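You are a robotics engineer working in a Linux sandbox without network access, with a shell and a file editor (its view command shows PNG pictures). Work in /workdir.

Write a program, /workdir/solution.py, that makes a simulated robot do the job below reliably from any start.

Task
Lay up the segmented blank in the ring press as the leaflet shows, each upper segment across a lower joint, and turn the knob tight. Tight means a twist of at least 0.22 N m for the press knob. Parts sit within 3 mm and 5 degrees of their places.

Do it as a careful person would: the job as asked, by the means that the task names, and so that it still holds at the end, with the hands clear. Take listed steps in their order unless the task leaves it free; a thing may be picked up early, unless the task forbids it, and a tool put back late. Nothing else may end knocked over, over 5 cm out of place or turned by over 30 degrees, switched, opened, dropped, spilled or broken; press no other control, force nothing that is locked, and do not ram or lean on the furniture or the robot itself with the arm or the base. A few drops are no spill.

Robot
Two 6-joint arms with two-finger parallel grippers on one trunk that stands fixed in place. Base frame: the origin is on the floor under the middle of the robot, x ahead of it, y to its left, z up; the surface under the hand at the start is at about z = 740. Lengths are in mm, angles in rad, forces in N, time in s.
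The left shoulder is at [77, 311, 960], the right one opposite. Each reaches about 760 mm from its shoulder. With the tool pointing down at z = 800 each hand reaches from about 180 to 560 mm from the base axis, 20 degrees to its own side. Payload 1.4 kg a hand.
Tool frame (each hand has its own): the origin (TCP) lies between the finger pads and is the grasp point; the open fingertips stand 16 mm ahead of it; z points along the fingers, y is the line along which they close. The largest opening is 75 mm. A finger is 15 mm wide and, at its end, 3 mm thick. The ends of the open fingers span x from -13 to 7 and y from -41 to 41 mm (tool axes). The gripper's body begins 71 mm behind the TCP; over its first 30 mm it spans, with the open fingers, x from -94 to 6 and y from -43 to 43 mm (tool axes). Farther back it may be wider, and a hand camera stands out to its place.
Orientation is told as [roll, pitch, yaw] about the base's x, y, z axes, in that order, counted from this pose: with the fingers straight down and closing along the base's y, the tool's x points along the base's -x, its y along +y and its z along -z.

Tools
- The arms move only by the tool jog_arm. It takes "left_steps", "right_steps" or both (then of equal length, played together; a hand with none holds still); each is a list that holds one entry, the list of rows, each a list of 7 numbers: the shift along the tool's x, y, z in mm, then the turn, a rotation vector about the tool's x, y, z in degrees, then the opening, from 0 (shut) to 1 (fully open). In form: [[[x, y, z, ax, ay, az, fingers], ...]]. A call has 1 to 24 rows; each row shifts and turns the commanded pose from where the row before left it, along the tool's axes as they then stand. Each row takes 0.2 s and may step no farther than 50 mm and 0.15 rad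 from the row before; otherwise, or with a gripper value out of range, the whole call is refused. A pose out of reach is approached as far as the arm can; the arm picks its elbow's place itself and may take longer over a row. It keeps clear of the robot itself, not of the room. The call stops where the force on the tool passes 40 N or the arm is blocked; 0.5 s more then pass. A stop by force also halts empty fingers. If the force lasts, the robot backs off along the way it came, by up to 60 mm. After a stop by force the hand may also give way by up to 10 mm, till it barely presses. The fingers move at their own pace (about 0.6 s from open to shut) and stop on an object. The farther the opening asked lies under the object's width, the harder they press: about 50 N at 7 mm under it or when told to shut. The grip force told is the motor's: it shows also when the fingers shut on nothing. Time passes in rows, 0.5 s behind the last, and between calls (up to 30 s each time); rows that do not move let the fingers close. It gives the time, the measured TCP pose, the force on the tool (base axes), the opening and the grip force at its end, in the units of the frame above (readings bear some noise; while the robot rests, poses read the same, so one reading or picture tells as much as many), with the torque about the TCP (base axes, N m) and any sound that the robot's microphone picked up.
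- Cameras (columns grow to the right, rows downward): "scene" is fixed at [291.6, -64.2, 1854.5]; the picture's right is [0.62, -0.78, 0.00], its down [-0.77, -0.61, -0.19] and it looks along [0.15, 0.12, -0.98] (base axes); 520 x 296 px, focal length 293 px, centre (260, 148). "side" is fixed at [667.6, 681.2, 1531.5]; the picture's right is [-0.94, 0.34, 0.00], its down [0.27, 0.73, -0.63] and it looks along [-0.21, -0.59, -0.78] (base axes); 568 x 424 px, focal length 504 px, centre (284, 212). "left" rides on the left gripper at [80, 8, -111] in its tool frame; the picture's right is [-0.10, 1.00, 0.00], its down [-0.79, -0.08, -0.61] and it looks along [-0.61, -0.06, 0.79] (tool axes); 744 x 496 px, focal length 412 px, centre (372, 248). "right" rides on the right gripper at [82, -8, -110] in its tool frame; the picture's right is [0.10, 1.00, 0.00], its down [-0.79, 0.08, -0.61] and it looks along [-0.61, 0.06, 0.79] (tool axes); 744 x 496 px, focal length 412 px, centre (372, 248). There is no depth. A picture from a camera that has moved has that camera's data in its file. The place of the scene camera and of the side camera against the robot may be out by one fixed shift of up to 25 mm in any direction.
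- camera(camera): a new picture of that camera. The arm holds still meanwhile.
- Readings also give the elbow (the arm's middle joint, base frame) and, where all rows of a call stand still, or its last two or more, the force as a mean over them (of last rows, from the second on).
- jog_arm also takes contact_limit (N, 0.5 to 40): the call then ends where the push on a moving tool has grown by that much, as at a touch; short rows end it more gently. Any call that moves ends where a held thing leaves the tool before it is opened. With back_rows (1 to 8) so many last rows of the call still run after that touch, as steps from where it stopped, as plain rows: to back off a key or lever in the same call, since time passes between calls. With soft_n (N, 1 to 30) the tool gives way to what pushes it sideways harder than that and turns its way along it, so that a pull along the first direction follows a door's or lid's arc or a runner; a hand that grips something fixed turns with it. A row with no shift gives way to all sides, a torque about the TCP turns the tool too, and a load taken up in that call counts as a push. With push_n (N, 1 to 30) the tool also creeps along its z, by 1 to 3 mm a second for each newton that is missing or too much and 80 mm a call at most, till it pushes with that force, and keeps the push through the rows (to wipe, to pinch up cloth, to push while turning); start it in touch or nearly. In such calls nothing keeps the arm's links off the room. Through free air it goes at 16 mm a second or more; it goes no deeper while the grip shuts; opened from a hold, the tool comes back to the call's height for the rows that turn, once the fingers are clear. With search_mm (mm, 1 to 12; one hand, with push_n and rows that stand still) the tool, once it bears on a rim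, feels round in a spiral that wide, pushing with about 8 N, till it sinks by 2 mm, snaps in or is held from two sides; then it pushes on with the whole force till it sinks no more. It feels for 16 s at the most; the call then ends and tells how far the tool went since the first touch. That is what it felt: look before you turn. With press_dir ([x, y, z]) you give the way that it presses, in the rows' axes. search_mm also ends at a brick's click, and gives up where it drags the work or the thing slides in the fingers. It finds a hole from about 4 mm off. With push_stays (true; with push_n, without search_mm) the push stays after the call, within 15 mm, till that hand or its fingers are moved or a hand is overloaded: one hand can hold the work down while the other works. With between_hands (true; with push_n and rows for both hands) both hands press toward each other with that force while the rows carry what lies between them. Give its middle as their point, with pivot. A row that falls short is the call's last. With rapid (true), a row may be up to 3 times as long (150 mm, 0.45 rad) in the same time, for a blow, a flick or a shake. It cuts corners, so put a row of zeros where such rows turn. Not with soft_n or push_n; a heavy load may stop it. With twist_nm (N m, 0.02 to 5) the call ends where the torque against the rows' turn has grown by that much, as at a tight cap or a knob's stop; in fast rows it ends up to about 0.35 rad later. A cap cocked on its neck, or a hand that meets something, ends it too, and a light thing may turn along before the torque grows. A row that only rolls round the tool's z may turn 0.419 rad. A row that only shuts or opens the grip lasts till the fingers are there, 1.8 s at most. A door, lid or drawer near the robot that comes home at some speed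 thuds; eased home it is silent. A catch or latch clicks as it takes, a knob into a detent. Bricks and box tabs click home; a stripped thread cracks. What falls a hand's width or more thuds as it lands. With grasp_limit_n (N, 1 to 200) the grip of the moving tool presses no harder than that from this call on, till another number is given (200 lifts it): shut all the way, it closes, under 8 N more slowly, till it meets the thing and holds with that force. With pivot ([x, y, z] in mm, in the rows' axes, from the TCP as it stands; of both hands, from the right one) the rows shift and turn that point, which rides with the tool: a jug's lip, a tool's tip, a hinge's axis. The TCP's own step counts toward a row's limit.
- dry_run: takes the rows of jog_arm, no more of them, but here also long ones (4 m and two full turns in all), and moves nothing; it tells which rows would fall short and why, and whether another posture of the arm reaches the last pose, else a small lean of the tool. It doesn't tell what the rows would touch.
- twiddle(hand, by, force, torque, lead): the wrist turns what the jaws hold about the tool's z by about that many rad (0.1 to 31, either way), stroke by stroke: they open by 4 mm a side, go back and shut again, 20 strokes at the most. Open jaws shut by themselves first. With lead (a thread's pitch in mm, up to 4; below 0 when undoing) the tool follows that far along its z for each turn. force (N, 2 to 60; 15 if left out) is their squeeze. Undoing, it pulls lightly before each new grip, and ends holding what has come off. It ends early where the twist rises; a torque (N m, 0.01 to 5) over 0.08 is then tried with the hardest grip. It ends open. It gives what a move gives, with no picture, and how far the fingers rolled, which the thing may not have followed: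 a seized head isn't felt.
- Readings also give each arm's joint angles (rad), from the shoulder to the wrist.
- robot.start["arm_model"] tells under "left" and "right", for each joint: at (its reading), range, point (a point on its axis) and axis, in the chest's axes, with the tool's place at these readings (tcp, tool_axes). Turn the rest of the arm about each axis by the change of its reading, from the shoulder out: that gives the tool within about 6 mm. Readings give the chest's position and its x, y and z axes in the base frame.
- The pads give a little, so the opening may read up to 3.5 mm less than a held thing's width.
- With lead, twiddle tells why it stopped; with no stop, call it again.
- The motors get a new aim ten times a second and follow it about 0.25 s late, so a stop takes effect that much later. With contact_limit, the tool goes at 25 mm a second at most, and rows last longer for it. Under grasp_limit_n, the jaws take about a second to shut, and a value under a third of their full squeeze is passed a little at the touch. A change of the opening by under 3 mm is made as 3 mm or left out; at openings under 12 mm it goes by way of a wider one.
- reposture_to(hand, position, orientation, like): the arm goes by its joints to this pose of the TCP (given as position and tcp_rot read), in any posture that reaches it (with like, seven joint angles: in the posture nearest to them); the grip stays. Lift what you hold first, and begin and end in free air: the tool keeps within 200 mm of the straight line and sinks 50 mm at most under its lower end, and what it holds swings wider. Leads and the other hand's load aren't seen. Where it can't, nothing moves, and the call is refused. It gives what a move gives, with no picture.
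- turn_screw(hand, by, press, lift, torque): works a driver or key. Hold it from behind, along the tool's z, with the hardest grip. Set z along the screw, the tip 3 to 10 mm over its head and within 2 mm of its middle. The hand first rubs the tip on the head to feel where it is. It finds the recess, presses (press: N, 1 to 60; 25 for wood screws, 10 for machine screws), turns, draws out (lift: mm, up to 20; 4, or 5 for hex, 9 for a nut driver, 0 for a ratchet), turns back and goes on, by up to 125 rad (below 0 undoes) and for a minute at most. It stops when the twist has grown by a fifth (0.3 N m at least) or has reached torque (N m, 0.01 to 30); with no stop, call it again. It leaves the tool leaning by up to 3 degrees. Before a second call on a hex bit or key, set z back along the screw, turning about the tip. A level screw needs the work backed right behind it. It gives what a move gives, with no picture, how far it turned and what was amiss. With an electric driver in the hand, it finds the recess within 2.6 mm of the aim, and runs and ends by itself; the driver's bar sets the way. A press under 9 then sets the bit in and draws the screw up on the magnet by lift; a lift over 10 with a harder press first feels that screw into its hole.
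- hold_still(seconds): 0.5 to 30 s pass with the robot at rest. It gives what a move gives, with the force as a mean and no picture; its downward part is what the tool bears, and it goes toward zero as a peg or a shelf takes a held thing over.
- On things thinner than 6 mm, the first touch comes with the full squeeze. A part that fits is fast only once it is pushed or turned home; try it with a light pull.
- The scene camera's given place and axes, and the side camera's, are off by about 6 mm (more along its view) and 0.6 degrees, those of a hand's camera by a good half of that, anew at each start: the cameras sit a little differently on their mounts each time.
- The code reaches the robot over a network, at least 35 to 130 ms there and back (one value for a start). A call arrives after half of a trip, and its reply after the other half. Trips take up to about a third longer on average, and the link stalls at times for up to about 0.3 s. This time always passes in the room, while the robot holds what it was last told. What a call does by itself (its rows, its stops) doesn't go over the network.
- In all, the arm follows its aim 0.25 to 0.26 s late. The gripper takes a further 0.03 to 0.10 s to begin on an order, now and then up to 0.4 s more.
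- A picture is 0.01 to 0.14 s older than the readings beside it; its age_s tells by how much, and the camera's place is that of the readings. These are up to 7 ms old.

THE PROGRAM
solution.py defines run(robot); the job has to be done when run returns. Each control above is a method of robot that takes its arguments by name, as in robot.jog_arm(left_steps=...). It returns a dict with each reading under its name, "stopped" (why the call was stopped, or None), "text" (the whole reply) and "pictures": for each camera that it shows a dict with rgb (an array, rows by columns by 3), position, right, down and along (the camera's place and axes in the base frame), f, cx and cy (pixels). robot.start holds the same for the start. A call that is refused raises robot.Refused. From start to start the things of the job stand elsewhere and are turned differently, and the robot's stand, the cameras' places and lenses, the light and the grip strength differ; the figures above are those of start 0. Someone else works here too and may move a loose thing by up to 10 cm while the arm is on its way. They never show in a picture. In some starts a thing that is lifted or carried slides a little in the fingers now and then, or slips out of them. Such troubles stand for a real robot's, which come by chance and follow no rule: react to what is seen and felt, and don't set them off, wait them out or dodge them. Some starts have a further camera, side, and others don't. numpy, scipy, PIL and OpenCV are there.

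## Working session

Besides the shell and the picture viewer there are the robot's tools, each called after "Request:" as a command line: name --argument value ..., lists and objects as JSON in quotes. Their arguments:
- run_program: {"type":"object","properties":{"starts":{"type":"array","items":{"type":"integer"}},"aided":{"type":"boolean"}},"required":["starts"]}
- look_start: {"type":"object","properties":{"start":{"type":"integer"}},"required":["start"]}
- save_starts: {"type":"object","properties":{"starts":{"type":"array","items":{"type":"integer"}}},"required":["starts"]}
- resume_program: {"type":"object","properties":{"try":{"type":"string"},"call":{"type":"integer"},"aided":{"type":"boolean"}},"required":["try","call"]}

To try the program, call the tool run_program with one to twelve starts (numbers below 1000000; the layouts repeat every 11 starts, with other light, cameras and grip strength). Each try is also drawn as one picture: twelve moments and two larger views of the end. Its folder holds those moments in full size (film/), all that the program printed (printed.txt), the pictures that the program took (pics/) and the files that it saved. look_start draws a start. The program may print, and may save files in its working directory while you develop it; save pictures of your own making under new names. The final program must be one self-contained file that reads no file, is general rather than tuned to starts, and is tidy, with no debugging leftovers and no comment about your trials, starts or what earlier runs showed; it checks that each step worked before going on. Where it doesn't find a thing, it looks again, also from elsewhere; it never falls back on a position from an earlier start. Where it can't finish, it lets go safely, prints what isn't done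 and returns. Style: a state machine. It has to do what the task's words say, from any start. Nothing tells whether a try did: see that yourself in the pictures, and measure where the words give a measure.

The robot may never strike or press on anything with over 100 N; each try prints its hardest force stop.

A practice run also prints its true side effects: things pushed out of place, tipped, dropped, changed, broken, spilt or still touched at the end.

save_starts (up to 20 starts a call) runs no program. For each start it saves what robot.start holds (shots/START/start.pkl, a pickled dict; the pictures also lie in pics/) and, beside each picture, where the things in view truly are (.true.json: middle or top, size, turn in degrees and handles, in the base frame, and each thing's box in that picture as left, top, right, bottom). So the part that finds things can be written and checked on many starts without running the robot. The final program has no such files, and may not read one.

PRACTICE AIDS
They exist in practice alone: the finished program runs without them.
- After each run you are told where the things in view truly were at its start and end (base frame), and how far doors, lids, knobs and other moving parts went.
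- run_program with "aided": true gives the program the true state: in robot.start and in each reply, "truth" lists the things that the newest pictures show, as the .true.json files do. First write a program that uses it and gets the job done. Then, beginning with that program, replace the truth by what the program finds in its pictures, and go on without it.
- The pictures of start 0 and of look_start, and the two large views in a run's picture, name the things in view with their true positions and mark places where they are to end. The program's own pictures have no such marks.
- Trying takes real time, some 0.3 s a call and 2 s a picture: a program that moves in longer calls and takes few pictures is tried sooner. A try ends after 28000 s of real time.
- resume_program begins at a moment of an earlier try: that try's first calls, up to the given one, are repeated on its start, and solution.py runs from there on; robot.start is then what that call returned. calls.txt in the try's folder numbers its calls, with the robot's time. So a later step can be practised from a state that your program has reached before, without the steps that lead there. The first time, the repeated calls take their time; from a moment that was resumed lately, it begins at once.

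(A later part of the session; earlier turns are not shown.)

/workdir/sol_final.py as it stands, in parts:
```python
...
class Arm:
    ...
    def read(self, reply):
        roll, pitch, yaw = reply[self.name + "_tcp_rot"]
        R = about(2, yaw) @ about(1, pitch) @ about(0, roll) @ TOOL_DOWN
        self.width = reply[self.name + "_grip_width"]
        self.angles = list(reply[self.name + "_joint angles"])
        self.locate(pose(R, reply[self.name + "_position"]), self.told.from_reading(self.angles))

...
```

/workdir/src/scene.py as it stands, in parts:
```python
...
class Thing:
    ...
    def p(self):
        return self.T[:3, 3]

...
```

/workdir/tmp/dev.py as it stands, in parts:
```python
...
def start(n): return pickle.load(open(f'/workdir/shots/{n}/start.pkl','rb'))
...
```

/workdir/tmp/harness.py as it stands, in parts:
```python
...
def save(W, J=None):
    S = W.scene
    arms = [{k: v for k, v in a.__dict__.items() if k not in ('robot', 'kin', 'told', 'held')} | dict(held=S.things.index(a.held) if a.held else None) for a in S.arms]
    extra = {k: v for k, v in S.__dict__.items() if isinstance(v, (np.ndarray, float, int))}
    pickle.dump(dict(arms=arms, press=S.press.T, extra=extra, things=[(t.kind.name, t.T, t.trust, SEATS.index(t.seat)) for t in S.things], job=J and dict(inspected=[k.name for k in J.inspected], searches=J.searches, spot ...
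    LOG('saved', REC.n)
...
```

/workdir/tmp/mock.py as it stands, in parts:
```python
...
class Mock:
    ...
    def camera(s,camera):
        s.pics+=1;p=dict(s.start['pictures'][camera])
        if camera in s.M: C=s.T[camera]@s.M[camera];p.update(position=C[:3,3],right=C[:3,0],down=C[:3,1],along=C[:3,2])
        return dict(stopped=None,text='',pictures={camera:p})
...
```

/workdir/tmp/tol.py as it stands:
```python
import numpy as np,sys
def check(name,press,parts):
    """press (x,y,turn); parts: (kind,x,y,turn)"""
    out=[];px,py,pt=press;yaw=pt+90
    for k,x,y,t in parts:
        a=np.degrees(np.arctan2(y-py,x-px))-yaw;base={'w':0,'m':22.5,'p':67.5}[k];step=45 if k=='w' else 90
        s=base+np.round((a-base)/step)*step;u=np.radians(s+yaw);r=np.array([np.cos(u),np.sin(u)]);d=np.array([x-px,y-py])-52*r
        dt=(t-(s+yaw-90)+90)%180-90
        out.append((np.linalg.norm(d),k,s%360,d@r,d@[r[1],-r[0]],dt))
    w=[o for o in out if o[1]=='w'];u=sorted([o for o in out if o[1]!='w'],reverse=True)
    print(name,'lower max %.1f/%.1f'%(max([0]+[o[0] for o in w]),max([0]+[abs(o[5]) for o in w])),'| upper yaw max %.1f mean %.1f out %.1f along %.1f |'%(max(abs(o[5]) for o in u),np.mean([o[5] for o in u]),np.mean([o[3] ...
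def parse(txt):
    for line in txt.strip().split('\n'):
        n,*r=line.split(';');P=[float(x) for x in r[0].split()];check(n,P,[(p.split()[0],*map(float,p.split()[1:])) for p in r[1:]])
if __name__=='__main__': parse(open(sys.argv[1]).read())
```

```bash
cd /workdir; sed -n 60,200p src/arm.py; sed -n 1,106p src/plan.py
```

```text
    def ease(self, q):
        return np.minimum(self.kin.ease(q), self.kin.ease(q - self.bend(q)))

    @property
    def q(self):
        return self.joints + self.bend(self.joints)

    @property
    def T(self):
        return self.kin.forward(self.q)

    def read(self, reply):
        roll, pitch, yaw = reply[self.name + "_tcp_rot"]
        R = about(2, yaw) @ about(1, pitch) @ about(0, roll) @ TOOL_DOWN
        self.width = reply[self.name + "_grip_width"]
        self.angles = list(reply[self.name + "_joint angles"])
        self.locate(pose(R, reply[self.name + "_position"]), self.told.from_reading(self.angles))

    def locate(self, reading, q):
        """Finds the joints, near q, that go with a reading of the tool's pose."""
        weights = np.repeat([0.009, 1.5], 3)
        A = np.r_[self.told.jacobian(q) * weights[:, None], np.eye(6)]
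        b = np.r_[self.twist(self.told.forward(q), reading) * weights, np.zeros(6)]
        self.reading, self.joints = reading, q + np.linalg.lstsq(A, b, rcond=None)[0]

    def picture(self):
        picture = self.robot.camera(camera=self.name)["pictures"][self.name]
        self.locate(camera_pose(picture) @ inv(self.told_mount), self.joints)
        return picture

    @staticmethod
    def twist(T, goal):
        return np.r_[goal[:3, 3] - T[:3, 3], rotvec(goal[:3, :3] @ T[:3, :3].T)]

    def play(self, aims, opening=None, **options):
        """Sends the joint aims, one a row, with one opening or one for each; raises Stopped if the robot stops early."""
        openings = np.clip(np.broadcast_to(self.opening if opening is None else opening, len(aims)), 0.0, self.OPEN)
        stretch = 3.0 if options.get("rapid") else 1.0
        aims, rows = np.array(aims), []
        aims = aims - self.bend(aims - self.bend(aims))
        for goal, self.opening in zip(self.told.forward(np.clip(aims, self.told.LOW, self.told.HIGH)), openings.tolist()):
            whole = difference(self.command, goal)
            parts = int(max(norm(whole[:3]) / 49.0, norm(whole[3:]) / 0.148) / stretch) + 1
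            for left in range(parts, 0, -1):
                step = difference(self.command, goal) / left
                rows.append([*step[:3].tolist(), *(step[3:] / DEG).tolist(), self.opening / self.OPEN])
                self.command = nudged(self.command, step)
        for i in range(0, len(rows), 24):
            try:
                reply = self.robot.jog_arm(**{self.name + "_steps": [rows[i:i + 24]]}, **options)
            except self.robot.Refused as refusal:
                self.regain()
                raise Trouble(f"the {self.name} arm refused a move") from refusal
            self.read(reply)
            if reply["stopped"]:
                self.command = self.reading
                if "now the measured one" not in reply["stopped"]:
                    self.regain()
                raise Stopped(f"the {self.name} arm stopped: {reply['stopped']}")

    def regain(self):
        """Makes the present pose the commanded one; the robot changes its command at stops and at its limits."""
        reading = self.reading
        angles = Rotation.from_matrix(reading[:3, :3] @ TOOL_DOWN).as_euler("xyz")
        with contextlib.suppress(self.robot.Refused):
            self.read(self.robot.reposture_to(hand=self.name, position=reading[:3, 3].tolist(),
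                                              orientation=angles.tolist(), like=self.angles))
            self.command = reading

    def grip(self, opening, **options):
        """Sets the fingers to the opening (mm) with the arm at rest."""
        self.play([self.q] * 3, opening, **options)

    def bear_down(self, force):
        """Leads the soft joints so that the tool presses on what it rests on (N)."""
        q = self.q
        lead = -force * self.kin.jacobian(q)[2] / self.STIFFNESS
        self.play([q + 0.5 * lead, q + lead, q + lead])

    def paced(self, knots, step):
        """Joints for the rows of a move through the knots that starts and ends gently, step mm a row at most."""
        fine = np.concatenate([np.linspace(a, b, 8, endpoint=False) for a, b in zip(knots, knots[1:])] + [knots[-1:]])
        T = self.kin.forward(fine)
        lengths = np.maximum(norm(np.diff(T[:, :3, 3], axis=0)), 330 * np.abs(np.diff(fine, axis=0)).max(1))
        travelled = np.r_[0, np.cumsum(lengths + 1e-6)]
        n = int(travelled[-1] / step + 2.5)
        pace = np.minimum(np.minimum(np.arange(n) + 1, n - np.arange(n)) * 0.4, 1.0)
        at = np.cumsum(pace) / pace.sum() * travelled[-1]
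        return np.stack([np.interp(at, travelled, column) for column in fine.T], 1)

    def follow(self, waypoints, step=40.0, opening=None, corners=False, release=None, **options):
        """Moves through the joint waypoints, slowly if they are corners, leading each joint by its friction.

        With release, the fingers go to that opening as the move ends.
        """
        knots = np.array([self.q, *waypoints])
        legs = [leg for leg in zip(knots, knots[1:]) if corners and np.abs(leg[1] - leg[0]).max() > 0.3 * DEG]
        path = np.concatenate([self.paced(np.array(leg), step) for leg in legs or [knots]])
        moves = np.diff(path, axis=0, prepend=[self.q])
        ways = np.sign(moves) * (np.abs(moves) > 0.03 * DEG) * (np.ptp(knots, axis=0) > 0.2 * DEG)
        aims = path + ways * np.where(ways > 0, self.lead[1], self.lead[0])
        if release is not None:
            opening = [self.opening] * (len(aims) + 1) + [release] * 2
        self.play([*aims, aims[-1], aims[-1], path[-1]], opening, **options)
        for j in np.flatnonzero(np.abs(moves[-3:].sum(0)) * np.abs(ways[-1]) > 1.0 * DEG):
            way = int(ways[-1, j] > 0)
            learnt = self.lead[way, j] + 0.25 * (path[-1, j] - self.q[j]) * ways[-1, j]
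            self.lead[way, j] = np.clip(learnt, 0.3 * self.LEAD[j], 1.8 * self.LEAD[j])

    def trace(self, poses, step=10.0, **options):
        """Moves the tool through the poses."""
        qs = self.kin.inverse(np.array(poses))
        if self.ease(qs).min() < 0.5:
            raise Trouble(f"the {self.name} arm does not reach that far")
        self.follow(qs, step, **options)

    def line(self, goal, step=10.0):
        """Moves the tool straight to the pose."""
        start = self.T
        whole = difference(start, goal)
        n = int(norm(whole[:3]) / 15) + 1
        self.trace([nudged(start, whole * i / n) for i in range(1, n + 1)], step)

    def weights(self, axes, slack, landing=False):
        """Turns a twist into multiples of the slack (mm, degrees) along and about the axes.

        For a landing, what counts is the twist that is left once the shoulder alone has put the height right.
        """
        shear = np.eye(6)
        if landing:
            arc = self.kin.jacobian(self.q)[:, 1]
            shear[:, 2] = np.where(shear[:, 2], 1.0, -arc / arc[2])
        return np.kron(np.eye(2), axes.T) @ shear / (np.array(slack) * np.repeat([1.0, DEG], 3))[:, None]

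    def settle(self, goal, weights, tries=3):
        """Taps the joints towards the goal till the weighted miss is small."""
        for _ in range(tries):
            miss = weights @ self.twist(self.T, goal)
            if np.abs(miss).max() < 1.0:
                return


# --------------------------------------------------------------------------- free room and ways through it

# Furniture: the robot's own bench in the base frame; mat, leaflet stand, boards and cloth around the press's home.
BENCH = box((-150, 190), (-430, 430), (700, 895))
SURROUNDINGS = [box((-MAT_HALF[0], MAT_HALF[0]), (-MAT_HALF[1], MAT_HALF[1]), (-30, 0)),
                Solid([(x, y, z) for y in (-340, 340) for x, z in ((182, -9), (380, 270), (380, -9))]),
                box((-60, 300), (462, 700), (-30, 16)), box((-60, 300), (-700, -462), (-30, 16)),
                box((-290, -60), (-700, -490), (-30, 45))]


def hand_dots(side):
    """Points over the hand with the fingers shut, the room each needs, and the way each moves as they open."""
    parts = [(s, 13.0, 5.0, 0) for s in PALM] + [(s, 13.0, 3.0, 0) for s in CAMERA[side]]
    for way, (tip, root) in FINGERS.items():
        parts += [(tip, 4.5, 0.0, way), (root, 8.0, 1.5, way)]
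    dots = [s.surface(spacing) for s, spacing, _, _ in parts]
    room, ways = (np.concatenate([np.full(len(d), part[i]) for d, part in zip(dots, parts)]) for i in (2, 3))
    return np.concatenate(dots), room, np.outer(ways, (0, 0.5, 0))


HAND_DOTS = {side: hand_dots(side) for side in (1, -1)}
FAR, LIFT = 28.0, 32.0


class Room:
    """The obstacles as they stand, for asking how near a hand comes to them."""

    def __init__(self, scene, arm, left_out=(), added=()):
        self.arm = arm
        bodies = scene.bodies(arm.held, *left_out) + list(added) + [([BENCH], np.eye(4), 0)]
        bodies += [([s], scene.home, 0) for s in SURROUNDINGS]
        self.solids = [(s, inv(T)) for solids, T, _ in bodies for s in solids]
        corners = [apply(T, s.corners) for solids, T, _ in bodies for s in solids]
        self.low = np.array([c.min(0) for c in corners]) - FAR
        self.high = np.array([c.max(0) for c in corners]) + FAR

    def gaps(self, pts):
        """The distance of each point from the nearest obstacle, up to FAR."""
        flat = pts.reshape(-1, 3)
        out = np.minimum(flat[:, 2] - TABLE_Z, FAR)
        x, y, z = flat.T.copy()
        for i in np.flatnonzero(((self.low < flat.max(0)) & (self.high > flat.min(0))).all(1)):
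            (solid, back), low, high = self.solids[i], self.low[i], self.high[i]
            near = np.flatnonzero((z < high[2]) & (y > low[1]) & (y < high[1]) & (x > low[0]) & (x < high[0]))
            if len(near):
                out[near] = np.minimum(out[near], solid.distance(apply(back, flat[near])))
        return out.reshape(pts.shape[:-1])

    def clearance(self, T, width, load=None):
        """The room to spare around the hand, and the points it carries, at each pose of a stack."""
        dots, room, ways = HAND_DOTS[self.arm.side]
        dots = dots + ways * width
        if load is not None:
            dots, room = np.r_[dots, load], np.r_[room, np.zeros(len(load))]
        return np.concatenate([(self.gaps(apply(T[i:i + 100], dots)) - room).min(-1) for i in range(0, len(T), 100)])

    def reach(self, T):
        """How well the arm reaches the poses and the air above them: 0 for not at all, 1 for easily."""
        ease = np.minimum(*(self.arm.ease(self.arm.kin.inverse(lifted(T, height))) for height in (0, LIFT)))
        return np.clip((ease - 3) / 17, 0, 1)

    def space(self, T, opening, enough=2.2):
        """How freely the open hand comes down to the pose: 0 for not at all, 1 for easily."""
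        way_down = np.array([lifted(T, height) for height in (0, LIFT / 2, LIFT)])
        return np.clip(self.clearance(way_down, opening).min() / enough, 0, 1)

    def rate(self, T, grasps):
        """For each grasp, how well it takes a thing at the pose."""
        tools = T @ grasps.T
        rating = self.reach(tools)
        for i in np.flatnonzero(rating):
            rating[i] = min(rating[i], self.space(tools[i], grasps.opening[i]))
        return rating

    def raised(self, q, height):
        """The joints for the same pose higher up, and drawn in where it would be out of reach."""
        kin = self.arm.kin
        inward = -np.array([math.cos(q[0]), math.sin(q[0]), 0.0])
        qs = kin.inverse(shift(height * UP + np.outer(np.arange(0, 90, 6), inward)) @ kin.forward(q))
        fit = self.arm.ease(qs) > min(self.arm.ease(q), 6.0) - 1.0
        return qs[fit.argmax()] if fit.any() else q - [0, height / 500, 0, 0, 0, 0]

    def way(self, goal, width, load=None):
        """Joint waypoints to the goal: the lowest way that keeps well clear of everything."""
        kin, start = self.arm.kin, self.arm.q
        heights = kin.forward(np.array([start, goal]))[:, 2, 3]
        spare = self.clearance(kin.forward(np.array([start, goal])), width, load)
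        best = (-math.inf,)
        for level in (0, *(heights.min() + np.array([15, 30, 50, 75, 105, 140, 190]))):
            lifts = np.maximum(level - heights, 0)
            knots = np.array([start, self.raised(start, lifts[0]), self.raised(goal, lifts[1]), goal])
            counts = (4, int(np.abs(knots[2] - knots[1]).max() / (1.5 * DEG)) + 2, 4)
            T = kin.forward(np.concatenate([np.linspace(a, b, k) for a, b, k in zip(knots, knots[1:], counts)]))
            away, clearance = norm(T[:, None, :3, 3] - T[[0, -1], :3, 3]), self.clearance(T, width, load)
            needed = np.minimum((spare - 1.5 + 0.1 * away).min(1), 12.0)
            wanted = np.minimum((spare - 1.5 + 0.5 * away).min(1), 20.0)
            safety, comfort = (clearance - needed).min(), (clearance - wanted)[4:-4].min()
            best = max(best, (2 * min(safety, 0) + min(comfort, 0), safety, knots[1:]), key=lambda entry: entry[0])
            if best[0] >= 0:
                break
        if best[1] < -6:
            raise Trouble(f"no free way for the {self.arm.name} arm")
        return best[2]
```

```bash
cd /workdir/tmp; cat > tol2.py <<'E'
import numpy as np,sys
from tol import check
for line in open(sys.argv[1]).read().strip().split('\n'):
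    n,*r=line.split(';');P=[float(x) for x in r[0].split()];parts=[(p.split()[0],*map(float,p.split()[1:])) for p in r[1:]]
    W=np.array([p[1:] for p in parts if p[0]=='w']);yaw=P[2]+90
    a=np.degrees(np.arctan2(W[:,1]-P[1],W[:,0]-P[0]))-yaw;s=np.round(a/45)*45
    dy=np.mean((W[:,2]-(s+yaw-90)+90)%180-90);u=np.radians(s+yaw+dy);c=(W[:,:2]-52*np.c_[np.cos(u),np.sin(u)]).mean(0)
    da=np.mean(np.degrees(np.arctan2(W[:,1]-c[1],W[:,0]-c[0]))-yaw-s+540)%360-180 if 0 else np.mean((np.degrees(np.arctan2(W[:,1]-c[1],W[:,0]-c[0]))-yaw-s+180)%360-180)
    c2=np.clip(c,np.array(P[:2])-.5,np.array(P[:2])+.5);y=np.clip((dy+da)/2,-.5,.5)
    print('  c',(c-P[:2]).round(2),'dy %.2f %.2f'%(dy,da));check(n,(*c2,P[2]+y),parts)
E
python3 tol2.py t49.txt; cd ../runs/049_start211; sed -n 105,152p calls.txt | cut -c1-120 | tr '\n' ';'; python3 -c "
from PIL import Image
a=[Image.open('film/'+f) for f in ('07_251s.png','08_311s.png','10_500s.png','11_601s.png')];w,h=a[0].size;print(w,h)
o=Image.new('RGB',(2*w,2*h));[o.paste(x,(i%2*w,i//2*h)) for i,x in enumerate(a)];o.save('/tmp/f211.png')"; nproc
```

```text
  c [ 0.46 -0.42] dy 0.00 -0.10
200 lower max 0.9/0.0 | upper yaw max 0.5 mean 0.4 out 0.5 along -0.7 | p337 1.6(o0.7 a-1.5) p157 1.4(o1.4 a0.3) m292 1.4(o0.3 a-1.3)
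  c [ 0.25 -0.12] dy -0.62 -1.02
201 lower max 1.2/0.5 | upper yaw max 1.0 mean 0.0 out 0.5 along -0.4 | m292 2.3(o1.9 a-1.3) p247 1.8(o1.4 a-1.2) p337 1.2(o0.2 a-1.2)
  c [ 0.5  -0.75] dy 0.00 -0.51
202 lower max 0.6/0.3 | upper yaw max 0.8 mean 0.0 out 0.2 along -0.9 | m202 2.9(o1.9 a-2.1) p157 2.6(o-0.2 a-2.6) p337 1.2(o-1.2 a0.0)
  c [0.25 0.38] dy 0.00 -0.57
203 lower max 0.8/0.3 | upper yaw max 1.2 mean -0.4 out 0.2 along 0.2 | p67 2.9(o-0.2 a2.9) m22 1.9(o1.1 a1.6) m202 1.7(o0.8 a-1.5)
  c [ 0.63 -0.25] dy 0.00 -0.57
204 lower max 0.9/0.3 | upper yaw max 0.8 mean -0.1 out 0.5 along 0.3 | p247 2.2(o1.8 a-1.3) p337 2.0(o1.6 a1.3) m202 1.9(o0.7 a-1.8)
  c [-0.    0.12] dy 0.38 0.30
205 lower max 0.6/0.7 | upper yaw max 1.2 mean 0.2 out 0.3 along -0.8 | p157 2.9(o1.8 a-2.3) m202 1.7(o1.0 a-1.4) m112 1.7(o-0.1 a-1.7)
  c [-0.32 -0.05] dy -1.00 -0.69
206 lower max 0.8/0.5 | upper yaw max 1.0 mean -0.6 out -0.2 along 0.5 | m292 2.0(o-0.6 a1.9) m22 1.4(o-1.0 a1.1) p67 1.4(o-1.2 a0.8)
  c [ 0.5  -0.18] dy 0.00 0.13
207 lower max 0.7/0.1 | upper yaw max 1.4 mean 0.3 out 0.1 along 0.1 | m292 2.5(o-2.3 a-1.0) p157 2.0(o1.5 a1.3) m202 1.7(o0.8 a1.5)
  c [-0.25 -0.12] dy 0.12 -0.28
208 lower max 0.8/1.1 | upper yaw max 1.6 mean 0.9 out 0.6 along 0.5 | m292 2.9(o1.3 a2.5) m202 1.3(o1.2 a-0.3) p337 1.2(o0.5 a1.2)
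  c [0.5  0.38] dy 0.25 -0.19
209 lower max 0.7/1.0 | upper yaw max 0.5 mean -0.1 out 0.7 along 0.7 | p337 2.5(o1.5 a1.9) m22 2.2(o-0.2 a2.2) m292 1.7(o1.1 a1.3)
  c [0.26 0.43] dy 0.00 -0.02
210 lower max 0.9/0.0 | upper yaw max 1.5 mean -0.1 out 0.3 along 0.0 | p247 2.1(o0.5 a2.0) m292 2.1(o-2.1 a-0.0) m202 1.9(o1.7 a0.9)
105 213.1 s jog_arm;106 213.1 s camera;107 218.6 s jog_arm;108 220.8 s jog_arm;109 225.8 s jog_arm;110 226.5 s reposture_to;111 226.6 s camera;112 228.8 s jog_arm;113 229.9 s jog_arm;114 235.3 s jog_arm;115 237.4 s jog_arm;116 237.5 s camera;117 239.9 s jog_arm;118 240.0 s camera;119 241.2 s jog_arm;120 241.2 s camera;121 244.1 s jog_arm;122 251.4 s jog_arm;123 252.2 s reposture_to;124 252.2 s camera;125 254.6 s jog_arm;126 260.0 s jog_arm;127 264.4 s jog_arm;128 265.1 s reposture_to;129 270.3 s jog_arm;130 270.4 s camera;131 279.2 s jog_arm;132 281.4 s jog_arm;133 283.0 s jog_arm;134 284.3 s jog_arm;135 285.7 s jog_arm;136 287.1 s jog_arm;137 288.5 s jog_arm;138 289.8 s jog_arm;139 291.1 s jog_arm;140 292.4 s jog_arm;141 293.8 s jog_arm;142 295.1 s jog_arm;143 296.4 s jog_arm;144 297.7 s jog_arm;145 299.1 s jog_arm;146 300.4 s jog_arm;147 301.7 s jog_arm;148 302.9 s jog_arm;149 304.1 s jog_arm;150 305.4 s jog_arm;151 306.8 s jog_arm;152 308.1 s jog_arm;640 400
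2
```

View /tmp/f211.png

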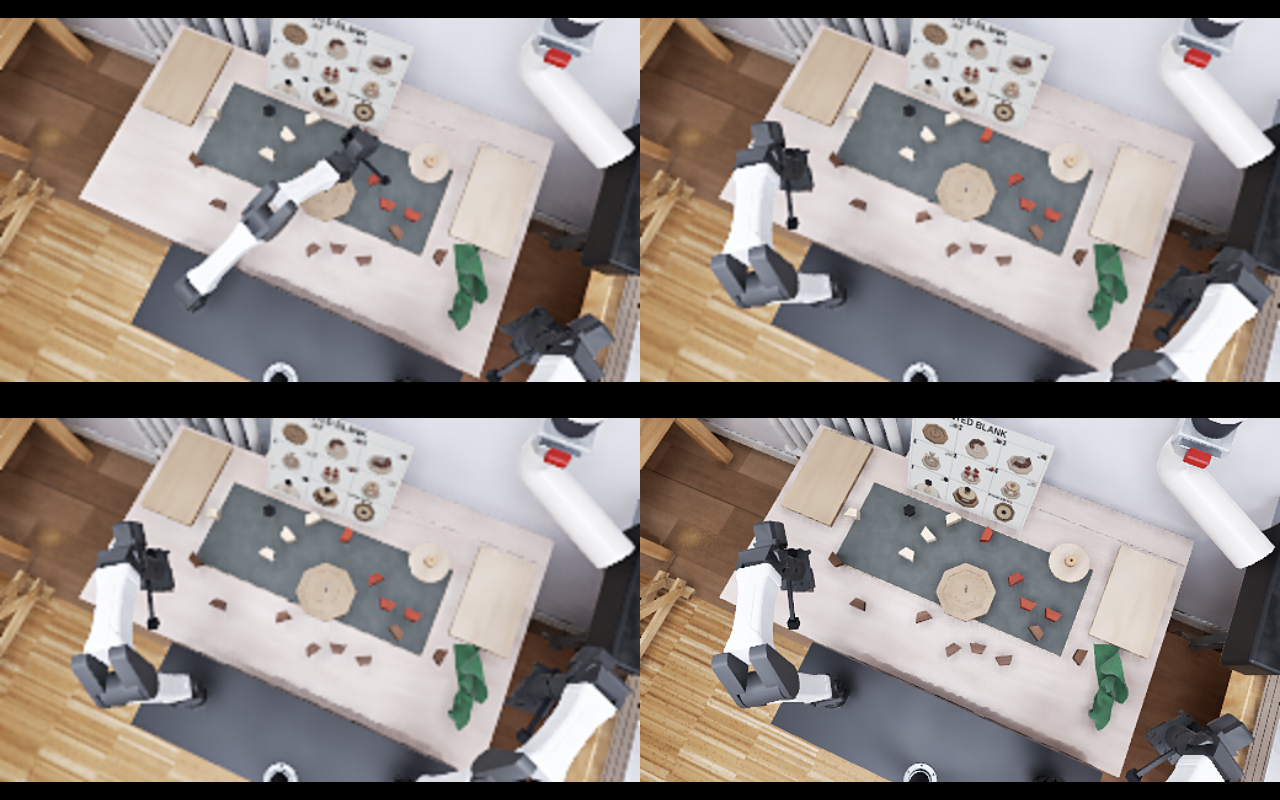

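```bash
cd /workdir/runs; for d in 049_start*; do echo $d $(ls -l --time-style=+%H:%M $d/pics | awk 'NR>1{print $6}' | sort | sed -n '1p;$p') $(stat -c %y $d/calls.txt | cut -c12-16) $(stat -c %y $d/solution.py | cut -c12-16); done; cd /workdir; ls shots | tr '\n' ' '; ls shots/2 shots/2/pics; cat shots/2/pics/*side.json 2>/dev/null | head -c 600; python3 -c "
from PIL import Image;import glob
fs=[f for n in (2,3,4) for f in sorted(glob.glob(f'shots/{n}/pics/*.png')) if 'side' in f or 'scene' in f or 'right' in f];print(fs)
o=Image.new('RGB',(1800,1260))
for i,f in enumerate(fs[:9]): im=Image.open(f);im.thumbnail((600,420));o.paste(im,(i%3*600,i//3*420))
o.save('/tmp/h.png')"; sed -n 120,175p src/skills.py
```

```text
049_start200 00:00 00:00 00:00 23:09
049_start201 00:00 00:00 00:00 23:10
049_start202 00:00 00:00 00:00 23:09
049_start203 00:00 00:00 00:00 23:10
049_start204 00:00 00:00 00:00 23:08
049_start205 00:00 00:00 00:00 23:10
049_start206 00:00 00:00 00:00 23:09
049_start207 00:00 00:00 00:00 23:09
049_start208 00:00 00:00 00:00 23:10
049_start209 00:00 00:00 00:00 23:08
049_start210 00:00 00:00 00:00 23:08
049_start211 00:00 00:00 00:00 23:08
0 1 10 11 12 13 14 15 16 17 18 19 2 3 4 5 6 7 8 9 shots/2:
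pics
start.pkl

shots/2/pics:
000_left.json
000_left.png
000_left.true.json
000_right.json
000_right.png
000_right.true.json
000_scene.json
000_scene.png
000_scene.true.json
000_side.json
000_side.png
000_side.true.json
{"position": [-334.5, 924.4, 1569.3], "right": [-0.7123, -0.7019, 0.0], "down": [-0.3865, 0.3923, -0.8347], "along": [0.5859, -0.5945, -0.5507], "f": 582.5, "cx": 284.0, "cy": 212.0, "age_s": 0.021}['shots/2/pics/000_right.png', 'shots/2/pics/000_scene.png', 'shots/2/pics/000_side.png', 'shots/3/pics/000_right.png', 'shots/3/pics/000_scene.png', 'shots/3/pics/000_side.png', 'shots/4/pics/000_right.png', 'shots/4/pics/000_scene.png', 'shots/4/pics/000_side.png']
                    scene.things.append(thing)

    def look_over(self, spot, forget=0.0, vary=0.0):
        """Takes stock of the things around the spot, afresh of those within forget (mm); vary picks another view."""
        scene, arm = self.scene, self.nearest_arm(spot)
        turn, steepest, spin = vary * self.random.uniform((-30, -10, -20), (30, 20, 20))
        view = (self.look_at(arm, spot, 265, turn, 25 + int(steepest), spin) or self.look_at(arm, spot, 320)
                or self.look_at(arm, spot, 400))
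        if view is not None:
            stale = [t for t in scene.loose if norm((t.p - spot)[:2]) < forget]
            scene.forget(stale)
            known = scene.loose
            self.take_stock(arm, view)
            for old, new in itertools.product(stale, scene.loose):
                if new not in known and old.kind is new.kind and norm(old.p - new.p) < 100:
                    new.failures = max(new.failures, old.failures)
            for old in stale:
                if old.kind is TOP_PLATE and TOP_PLATE in scene.missing():
                    with contextlib.suppress(Trouble):
                        self.refit(view, old, 16)
                        scene.things.append(old)

    def look_over_press(self, arm):
        """Finds the press from afar, and takes stock of what lies on it and around it."""
        scene, other = self.scene, self.scene.other(arm)
        turn, steepest = self.random.uniform((-25, 20), (25, 45))
        for eye, view in itertools.product((arm, other), ((290, turn, int(steepest)), (330, 0, 25), (400, 25, 35))):
            view = self.look_at(eye, scene.press.p + 25 * UP, *view, opening=Arm.OPEN)
            if view is not None and self.sees_press(view, 12):
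                return self.take_stock(eye, view)
        raise Trouble("the press is not to be seen")

    def sees_press(self, view, reach=6):
        """Corrects the pose of the press, which is sought farther off if it is not within reach (mm)."""
        scene, press = self.scene, self.scene.press
        fit = search(view, PRESS, [press.T], int(reach * view.scale_at(press.p)), (reach, reach, 3, 1.5, 1.5, 4),
                     scene.bodies(press))
        if fit.quality < 0.6:
            LOG("press?", fit.quality)
            afar = scene.sight_press(view)
            afar.quality -= 0.05
            fit = max(fit, afar, key=lambda fit: fit.quality * (tilt_of(fit.T) < 5 * DEG))
        LOG("press", view, press, fit)
        if fit.quality < 0.5 or tilt_of(fit.T) > 5 * DEG:
            return False
        scene.move_press(squared_up(fit.T, yaw_of(press.T)))
        return True

    def refit(self, view, thing, reach):
        """Corrects the pose of a thing that lies within reach (mm) of where it was."""
        scene = self.scene
        if thing is scene.press:
            if not self.sees_press(view, reach):
                raise Trouble("the press is not where it was")
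            return
        ray, others = unit(thing.p - view.eye), scene.bodies(thing)
```

View /tmp/h.png

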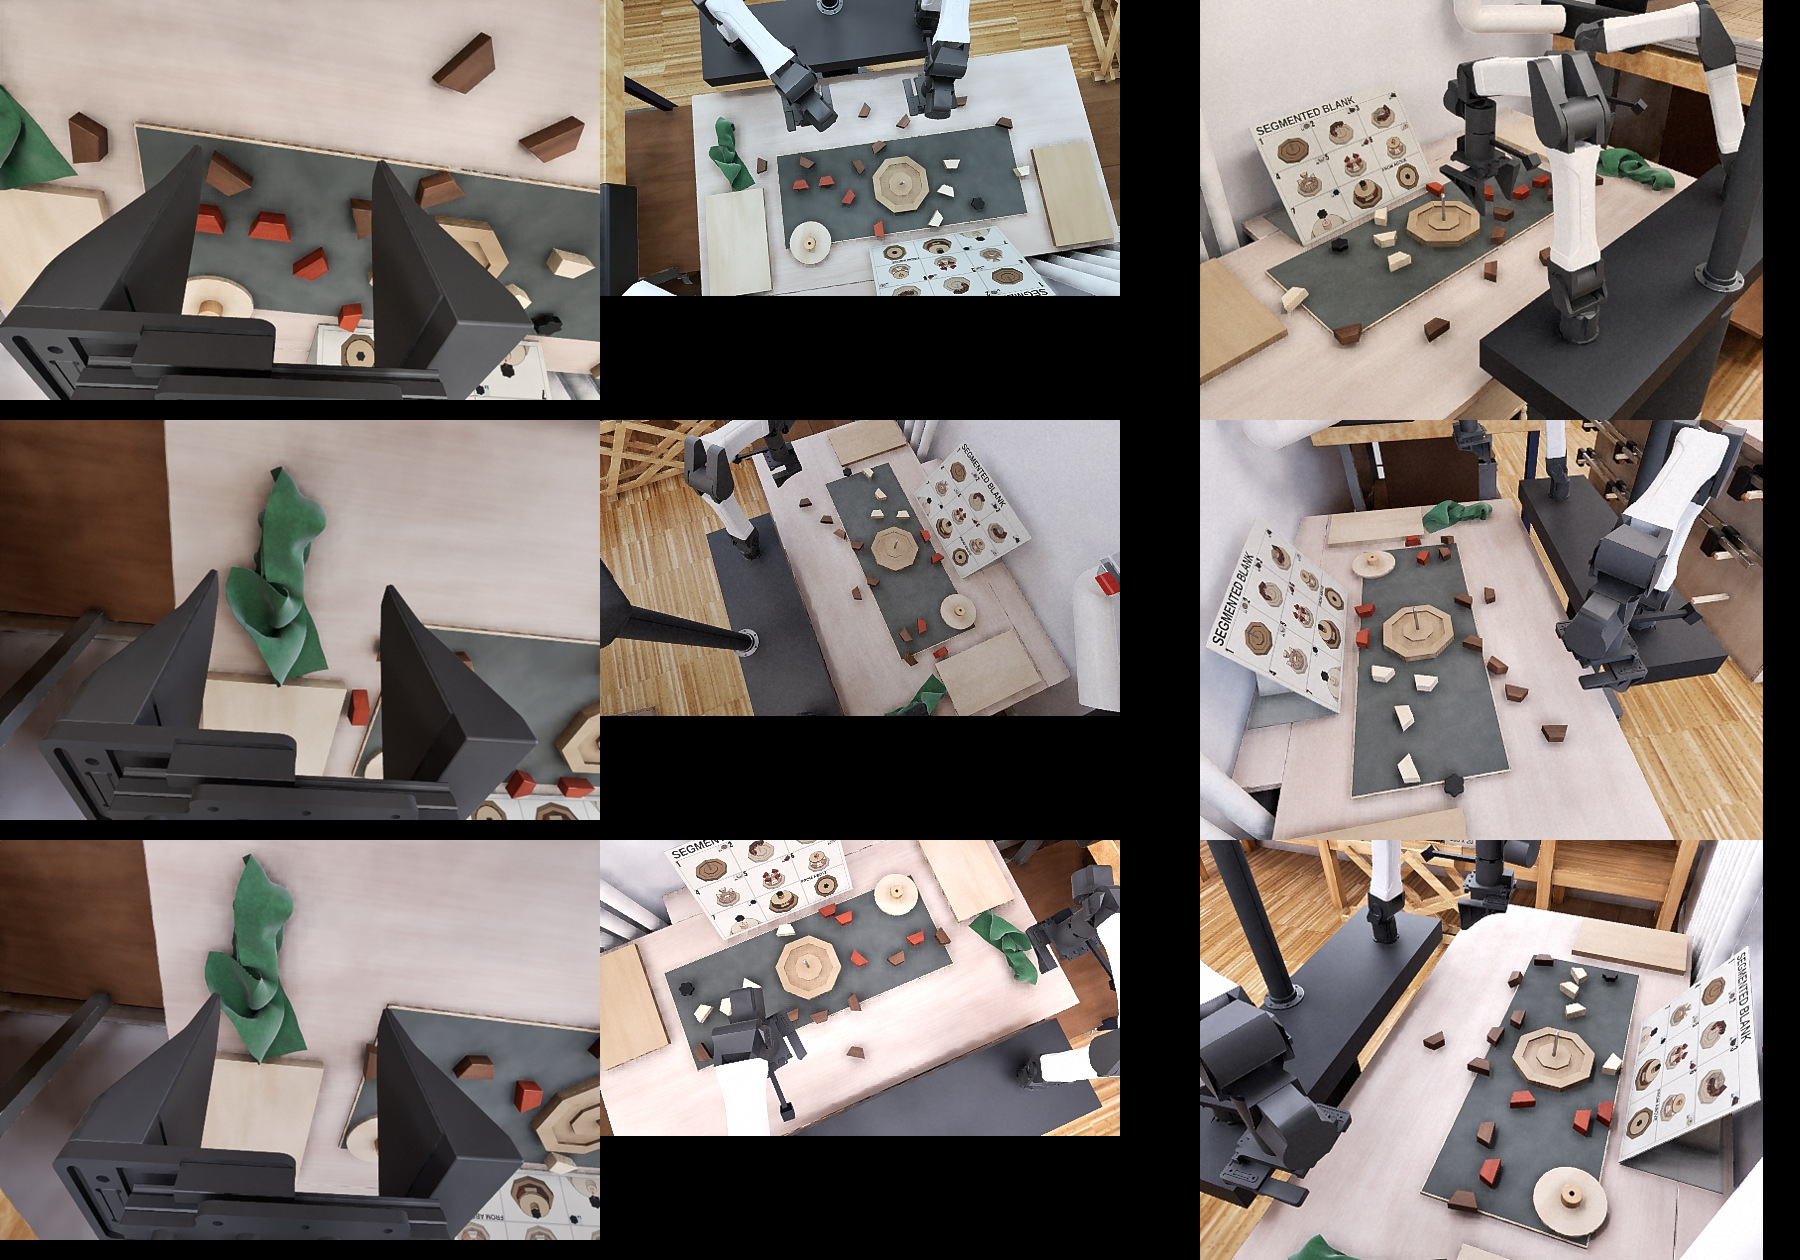

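```bash
cd /workdir; cat > solution.py <<'E'
def run(robot):
    print(robot.start["stopped"])
    print(robot.start["text"][:1500])
    for c in ("side", "scene"):
        try:
            robot.camera(camera=c)
        except robot.Refused as e:
            print(e)
E
```

```text
(no output)
```

Request:
resume_program --try "049_start211" --call 132

```text
start 211: the program ran to its end; ended at 282 s after 2 calls; force stops 0; side effects: none; picture: runs/050_start211/film.png
truly, at the start (base frame, mm): ring press middle [573.0, 146.0, 796.0], turned -90.0 degrees; walnut segment middle [366.0, 194.0, 751.0], turned 132.0 degrees; walnut segment middle [439.0, 91.0, 760.0], turned -58.0 degrees; walnut segment middle [418.0, 531.0, 760.0], turned -115.0 degrees; walnut segment middle [321.0, 398.0, 751.0], turned 90.0 degrees; walnut segment middle [495.0, 20.0, 760.0], turned -157.0 degrees; walnut segment middle [308.0, 68.0, 751.0], turned 148.0 degrees; walnut segment middle [461.0, -153.0, 760.0], turned 56.0 degrees; walnut segment middle [445.0, -301.0, 751.0], turned 171.0 degrees; maple segment middle [703.0, 241.0, 760.0], turned 140.0 degrees; maple segment middle [615.0, 291.0, 760.0], turned -116.0 degrees; maple segment middle [589.0, 551.0, 759.0], turned 93.0 degrees; maple segment middle [533.0, 323.0, 760.0], turned 82.0 degrees; padauk segment middle [707.0, 53.0, 760.0], turned -1.0 degrees; padauk segment middle [593.0, -27.0, 760.0], turned 141.0 degrees; padauk segment middle [528.0, -94.0, 760.0], turned -90.0 degrees
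truly, at the end (base frame, mm): ring press middle [490.0, 100.0, 796.0], turned -90.0 degrees; walnut segment middle [366.0, 194.0, 751.0], turned 132.0 degrees; walnut segment middle [340.0, -5.0, 751.0], turned -76.0 degrees; walnut segment middle [418.0, 531.0, 760.0], turned -115.0 degrees; walnut segment middle [321.0, 398.0, 751.0], turned 90.0 degrees; walnut segment middle [339.0, -94.0, 751.0], turned -61.0 degrees; walnut segment middle [308.0, 68.0, 751.0], turned 148.0 degrees; walnut segment middle [461.0, -153.0, 760.0], turned 56.0 degrees; walnut segment middle [445.0, -301.0, 751.0], turned 171.0 degrees; maple segment middle [703.0, 241.0, 760.0], turned 140.0 degrees; maple segment middle [615.0, 291.0, 760.0], turned -116.0 degrees; maple segment middle [589.0, 552.0, 758.0], turned 94.0 degrees; maple segment middle [533.0, 323.0, 760.0], turned 82.0 degrees; padauk segment middle [694.0, 111.0, 760.0], turned -3.0 degrees; padauk segment middle [593.0, -27.0, 760.0], turned 141.0 degrees; padauk segment middle [528.0, -94.0, 760.0], turned -90.0 degrees
stopped in row 9 (right hand): the arm was blocked (forearm on something outside); the commanded pose is now the measured one
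time: 281.4
left_position: [290.6, 469.4, 951.5]
left_tcp_rot: [0.003, -0.183, 0.566]
left_wrist_force: [0.1, 0.3, -0.1]
left_moment: [-0.03, 0.03, -0.01]
left_grip_width: 0.0
left_finger_force: 41.3
left_joint angles: [-0.628, 0.058, 0.0, 1.864, 1.038, 1.562, -0.063]
left_elbow: [87.8, 321.2, 1224.1]
right_position: [455.4, -443.4, 924.6]
right_tcp_rot: [0.229, -0.253, -1.066]
right_wrist_force: [-5.6, -0.1, 3.1]
right_moment: [0.24, 0.53, -0.03]
right_grip_width: 0.0
right_finger_force: 39.7
right_joint angles: [-0.424, 0.407, 0.0, 1.564, 0.834, 1.534, 0.62]
right_elbow: [174.1, -350.8, 1202.0]
right joints allow a turn about the tool's z of: [1.396, -2.793]
the right forearm leant on something, up to 44 N
chest position: [0.1, 0.1, 960.1]
chest axes: [[1.0, 0.0008, 0.0003], [-0.0008, 1.0, -0.0001], [-0.0003, 0.0001, 1.0]]
hardest press of base, trunk or arm so far: 44 N
stops so far: 1
stopped in row 9 (right hand): the arm was blocked (forearm on something outside); the commanded pose is now the measured one
```

```bash
cd /workdir; cp sol_final.py solution.py; d=$(ls -dt runs/* | head -1); echo $d; cat $d/printed.txt; ls $d/pics; python3 -c "
import json,glob
for f in sorted(glob.glob('runs/049_start211/pics/*.json'))[-3:]+sorted(glob.glob('runs/049_start211/pics/*scene*.json')): print(f,open(f).read()[:260])"; sed -n '/^class Kin/,/^def /p' src/kin.py | head -90
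```

```text
runs/050_start211
stopped in row 9 (right hand): the arm was blocked (forearm on something outside); the commanded pose is now the measured one
time: 281.4
left_position: [290.6, 469.4, 951.5]
left_tcp_rot: [0.003, -0.183, 0.566]
left_wrist_force: [0.1, 0.3, -0.1]
left_moment: [-0.03, 0.03, -0.01]
left_grip_width: 0.0
left_finger_force: 41.3
left_joint angles: [-0.628, 0.058, 0.0, 1.864, 1.038, 1.562, -0.063]
left_elbow: [87.8, 321.2, 1224.1]
right_position: [455.4, -443.4, 924.6]
right_tcp_rot: [0.229, -0.253, -1.066]
right_wrist_force: [-5.6, -0.1, 3.1]
right_moment: [0.24, 0.53, -0.03]
right_grip_width: 0.0
right_finger_force: 39.7
right_joint angles: [-0.424, 0.407, 0.0, 1.564, 0.834, 1.534, 0.62]
right_elbow: [174.1, -350.8, 1202.0]
right joints allow a turn about the tool's z of: [1.396, -2.793]
the right forearm leant on something, up to 44 N
chest position: [0.1, 0.1, 960.1]
chest axes: [[1.0, 0.0008, 0.0003], [-0.0008, 1.0, -0.0001], [-0.0003, 0.0001, 1.0]]
hardest press of base, trunk or arm so far: 44 N
stops so far: 1
stopped in row 9 (right hand): the arm was blocked (forearm on something outside); the commanded pose is now the measured one
165_side.json
165_side.png
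166_scene.json
166_scene.png
runs/049_start211/pics/148_left.json {"position": [382.8, 147.7, 862.8], "right": [0.4537, 0.89, 0.0451], "down": [0.428, -0.262, 0.865], "along": [0.7817, -0.3731, -0.4998], "f": 411.6, "cx": 372.0, "cy": 248.0, "age_s": 0.028}
runs/049_start211/pics/153_left.json {"position": [590.8, -51.1, 821.8], "right": [-0.4579, 0.4845, -0.7454], "down": [-0.2909, 0.7106, 0.6406], "along": [0.8401, 0.5102, -0.1845], "f": 411.6, "cx": 372.0, "cy": 248.0, "age_s": 0.039}
runs/049_start211/pics/160_left.json {"position": [475.0, 187.0, 914.5], "right": [0.348, 0.9352, 0.0651], "down": [0.3776, -0.2035, 0.9034], "along": [0.858, -0.2898, -0.4239], "f": 411.6, "cx": 372.0, "cy": 248.0, "age_s": 0.039}
runs/049_start211/pics/000_scene.json {"position": [236.6, 10.4, 1879.4], "right": [0.3982, -0.9173, 0.0], "down": [-0.898, -0.3899, -0.2037], "along": [0.1869, 0.0811, -0.979], "f": 299.0, "cx": 260.0, "cy": 148.0, "age_s": 0.071}
class Kinematics:
    """One arm; its joints are azimuth, shoulder, elbow, wrist pitch, wrist lean and roll."""
    SHOULDER, UPPER, FORE, WRIST, STRAIGHT = 20.0, 264.0, 252.2, 74.0, 0.240
    TCP = np.array([44.0, 0.0, 166.3])
    LOW = np.array([-2.5, -1.535, 0.33, -1.535, -1.535, -2.059])
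    HIGH = np.array([2.5, 2.059, 3.054, 1.535, 1.535, 2.059])

    def __init__(self, side):
        self.side = side
        self.base = np.array([60.0, 300.0 * side, 960.0])

    def from_reading(self, q):
        s = self.side
        return np.array([-s * q[0], q[1], q[3], q[4], s * (q[5] - math.pi / 2), -s * q[6]])

    def forward(self, q):
        az, shoulder, elbow, wrist, lean, roll = np.moveaxis(q, -1, 0)
        links = ((self.UPPER, shoulder), (self.FORE, shoulder + elbow - self.STRAIGHT),
                 (self.WRIST, shoulder + elbow + wrist))
        r = self.SHOULDER + sum(length * np.sin(a) for length, a in links)
        z = sum(length * np.cos(a) for length, a in links)
        R = about(2, az) @ about(1, links[2][1]) @ about(0, -lean) @ about(2, roll)
        return pose(R, self.base + np.stack([r * np.cos(az), r * np.sin(az), z], -1) + R @ self.TCP)

    def inverse(self, T):
        """Elbow-up joints for the poses; NaN where they lie out of reach."""
        R = T[..., :3, :3]
        w = T[..., :3, 3] - R @ self.TCP - self.base
        az = np.arctan2(w[..., 1], w[..., 0])
        L = about(2, -az) @ R
        lean = np.arcsin(np.clip(L[..., 1, 2], -1, 1))
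        pitch = (np.arctan2(L[..., 0, 2], L[..., 2, 2]) + 1.0) % (2 * math.pi) - 1.0
        roll = np.arctan2(L[..., 1, 0], L[..., 1, 1])
        r = np.hypot(w[..., 0], w[..., 1]) - self.SHOULDER - self.WRIST * np.sin(pitch)
        z = w[..., 2] - self.WRIST * np.cos(pitch)
        c = (r * r + z * z - self.UPPER ** 2 - self.FORE ** 2) / (2 * self.UPPER * self.FORE)
        bend = np.where(np.abs(c) <= 1, np.arccos(np.clip(c, -1, 1)), np.nan)
        shoulder = np.arctan2(r, z) - np.arctan2(self.FORE * np.sin(bend), self.UPPER + self.FORE * c)
        elbow = bend + self.STRAIGHT
        return np.stack([az, shoulder, elbow, pitch - shoulder - elbow, lean, roll], -1)

    def jacobian(self, q):
        """Shift of the TCP and turn of the tool, in base axes, for a small step of each joint."""
        T, moved = self.forward(q), self.forward(q + 1e-5 * np.eye(6))
        return np.c_[moved[:, :3, 3] - T[:3, 3], rotvec(moved[:, :3, :3] @ T[:3, :3].T)].T / 1e-5

    def ease(self, q):
        """How far (degrees) the joints are from their limits; the bend of the elbow counts about half."""
        low = (q - self.LOW) * [1, 1, 0.56, 1, 1, 1]
        return np.nan_to_num(np.minimum(low, self.HIGH - q).min(-1) / DEG, nan=-90.0)
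```

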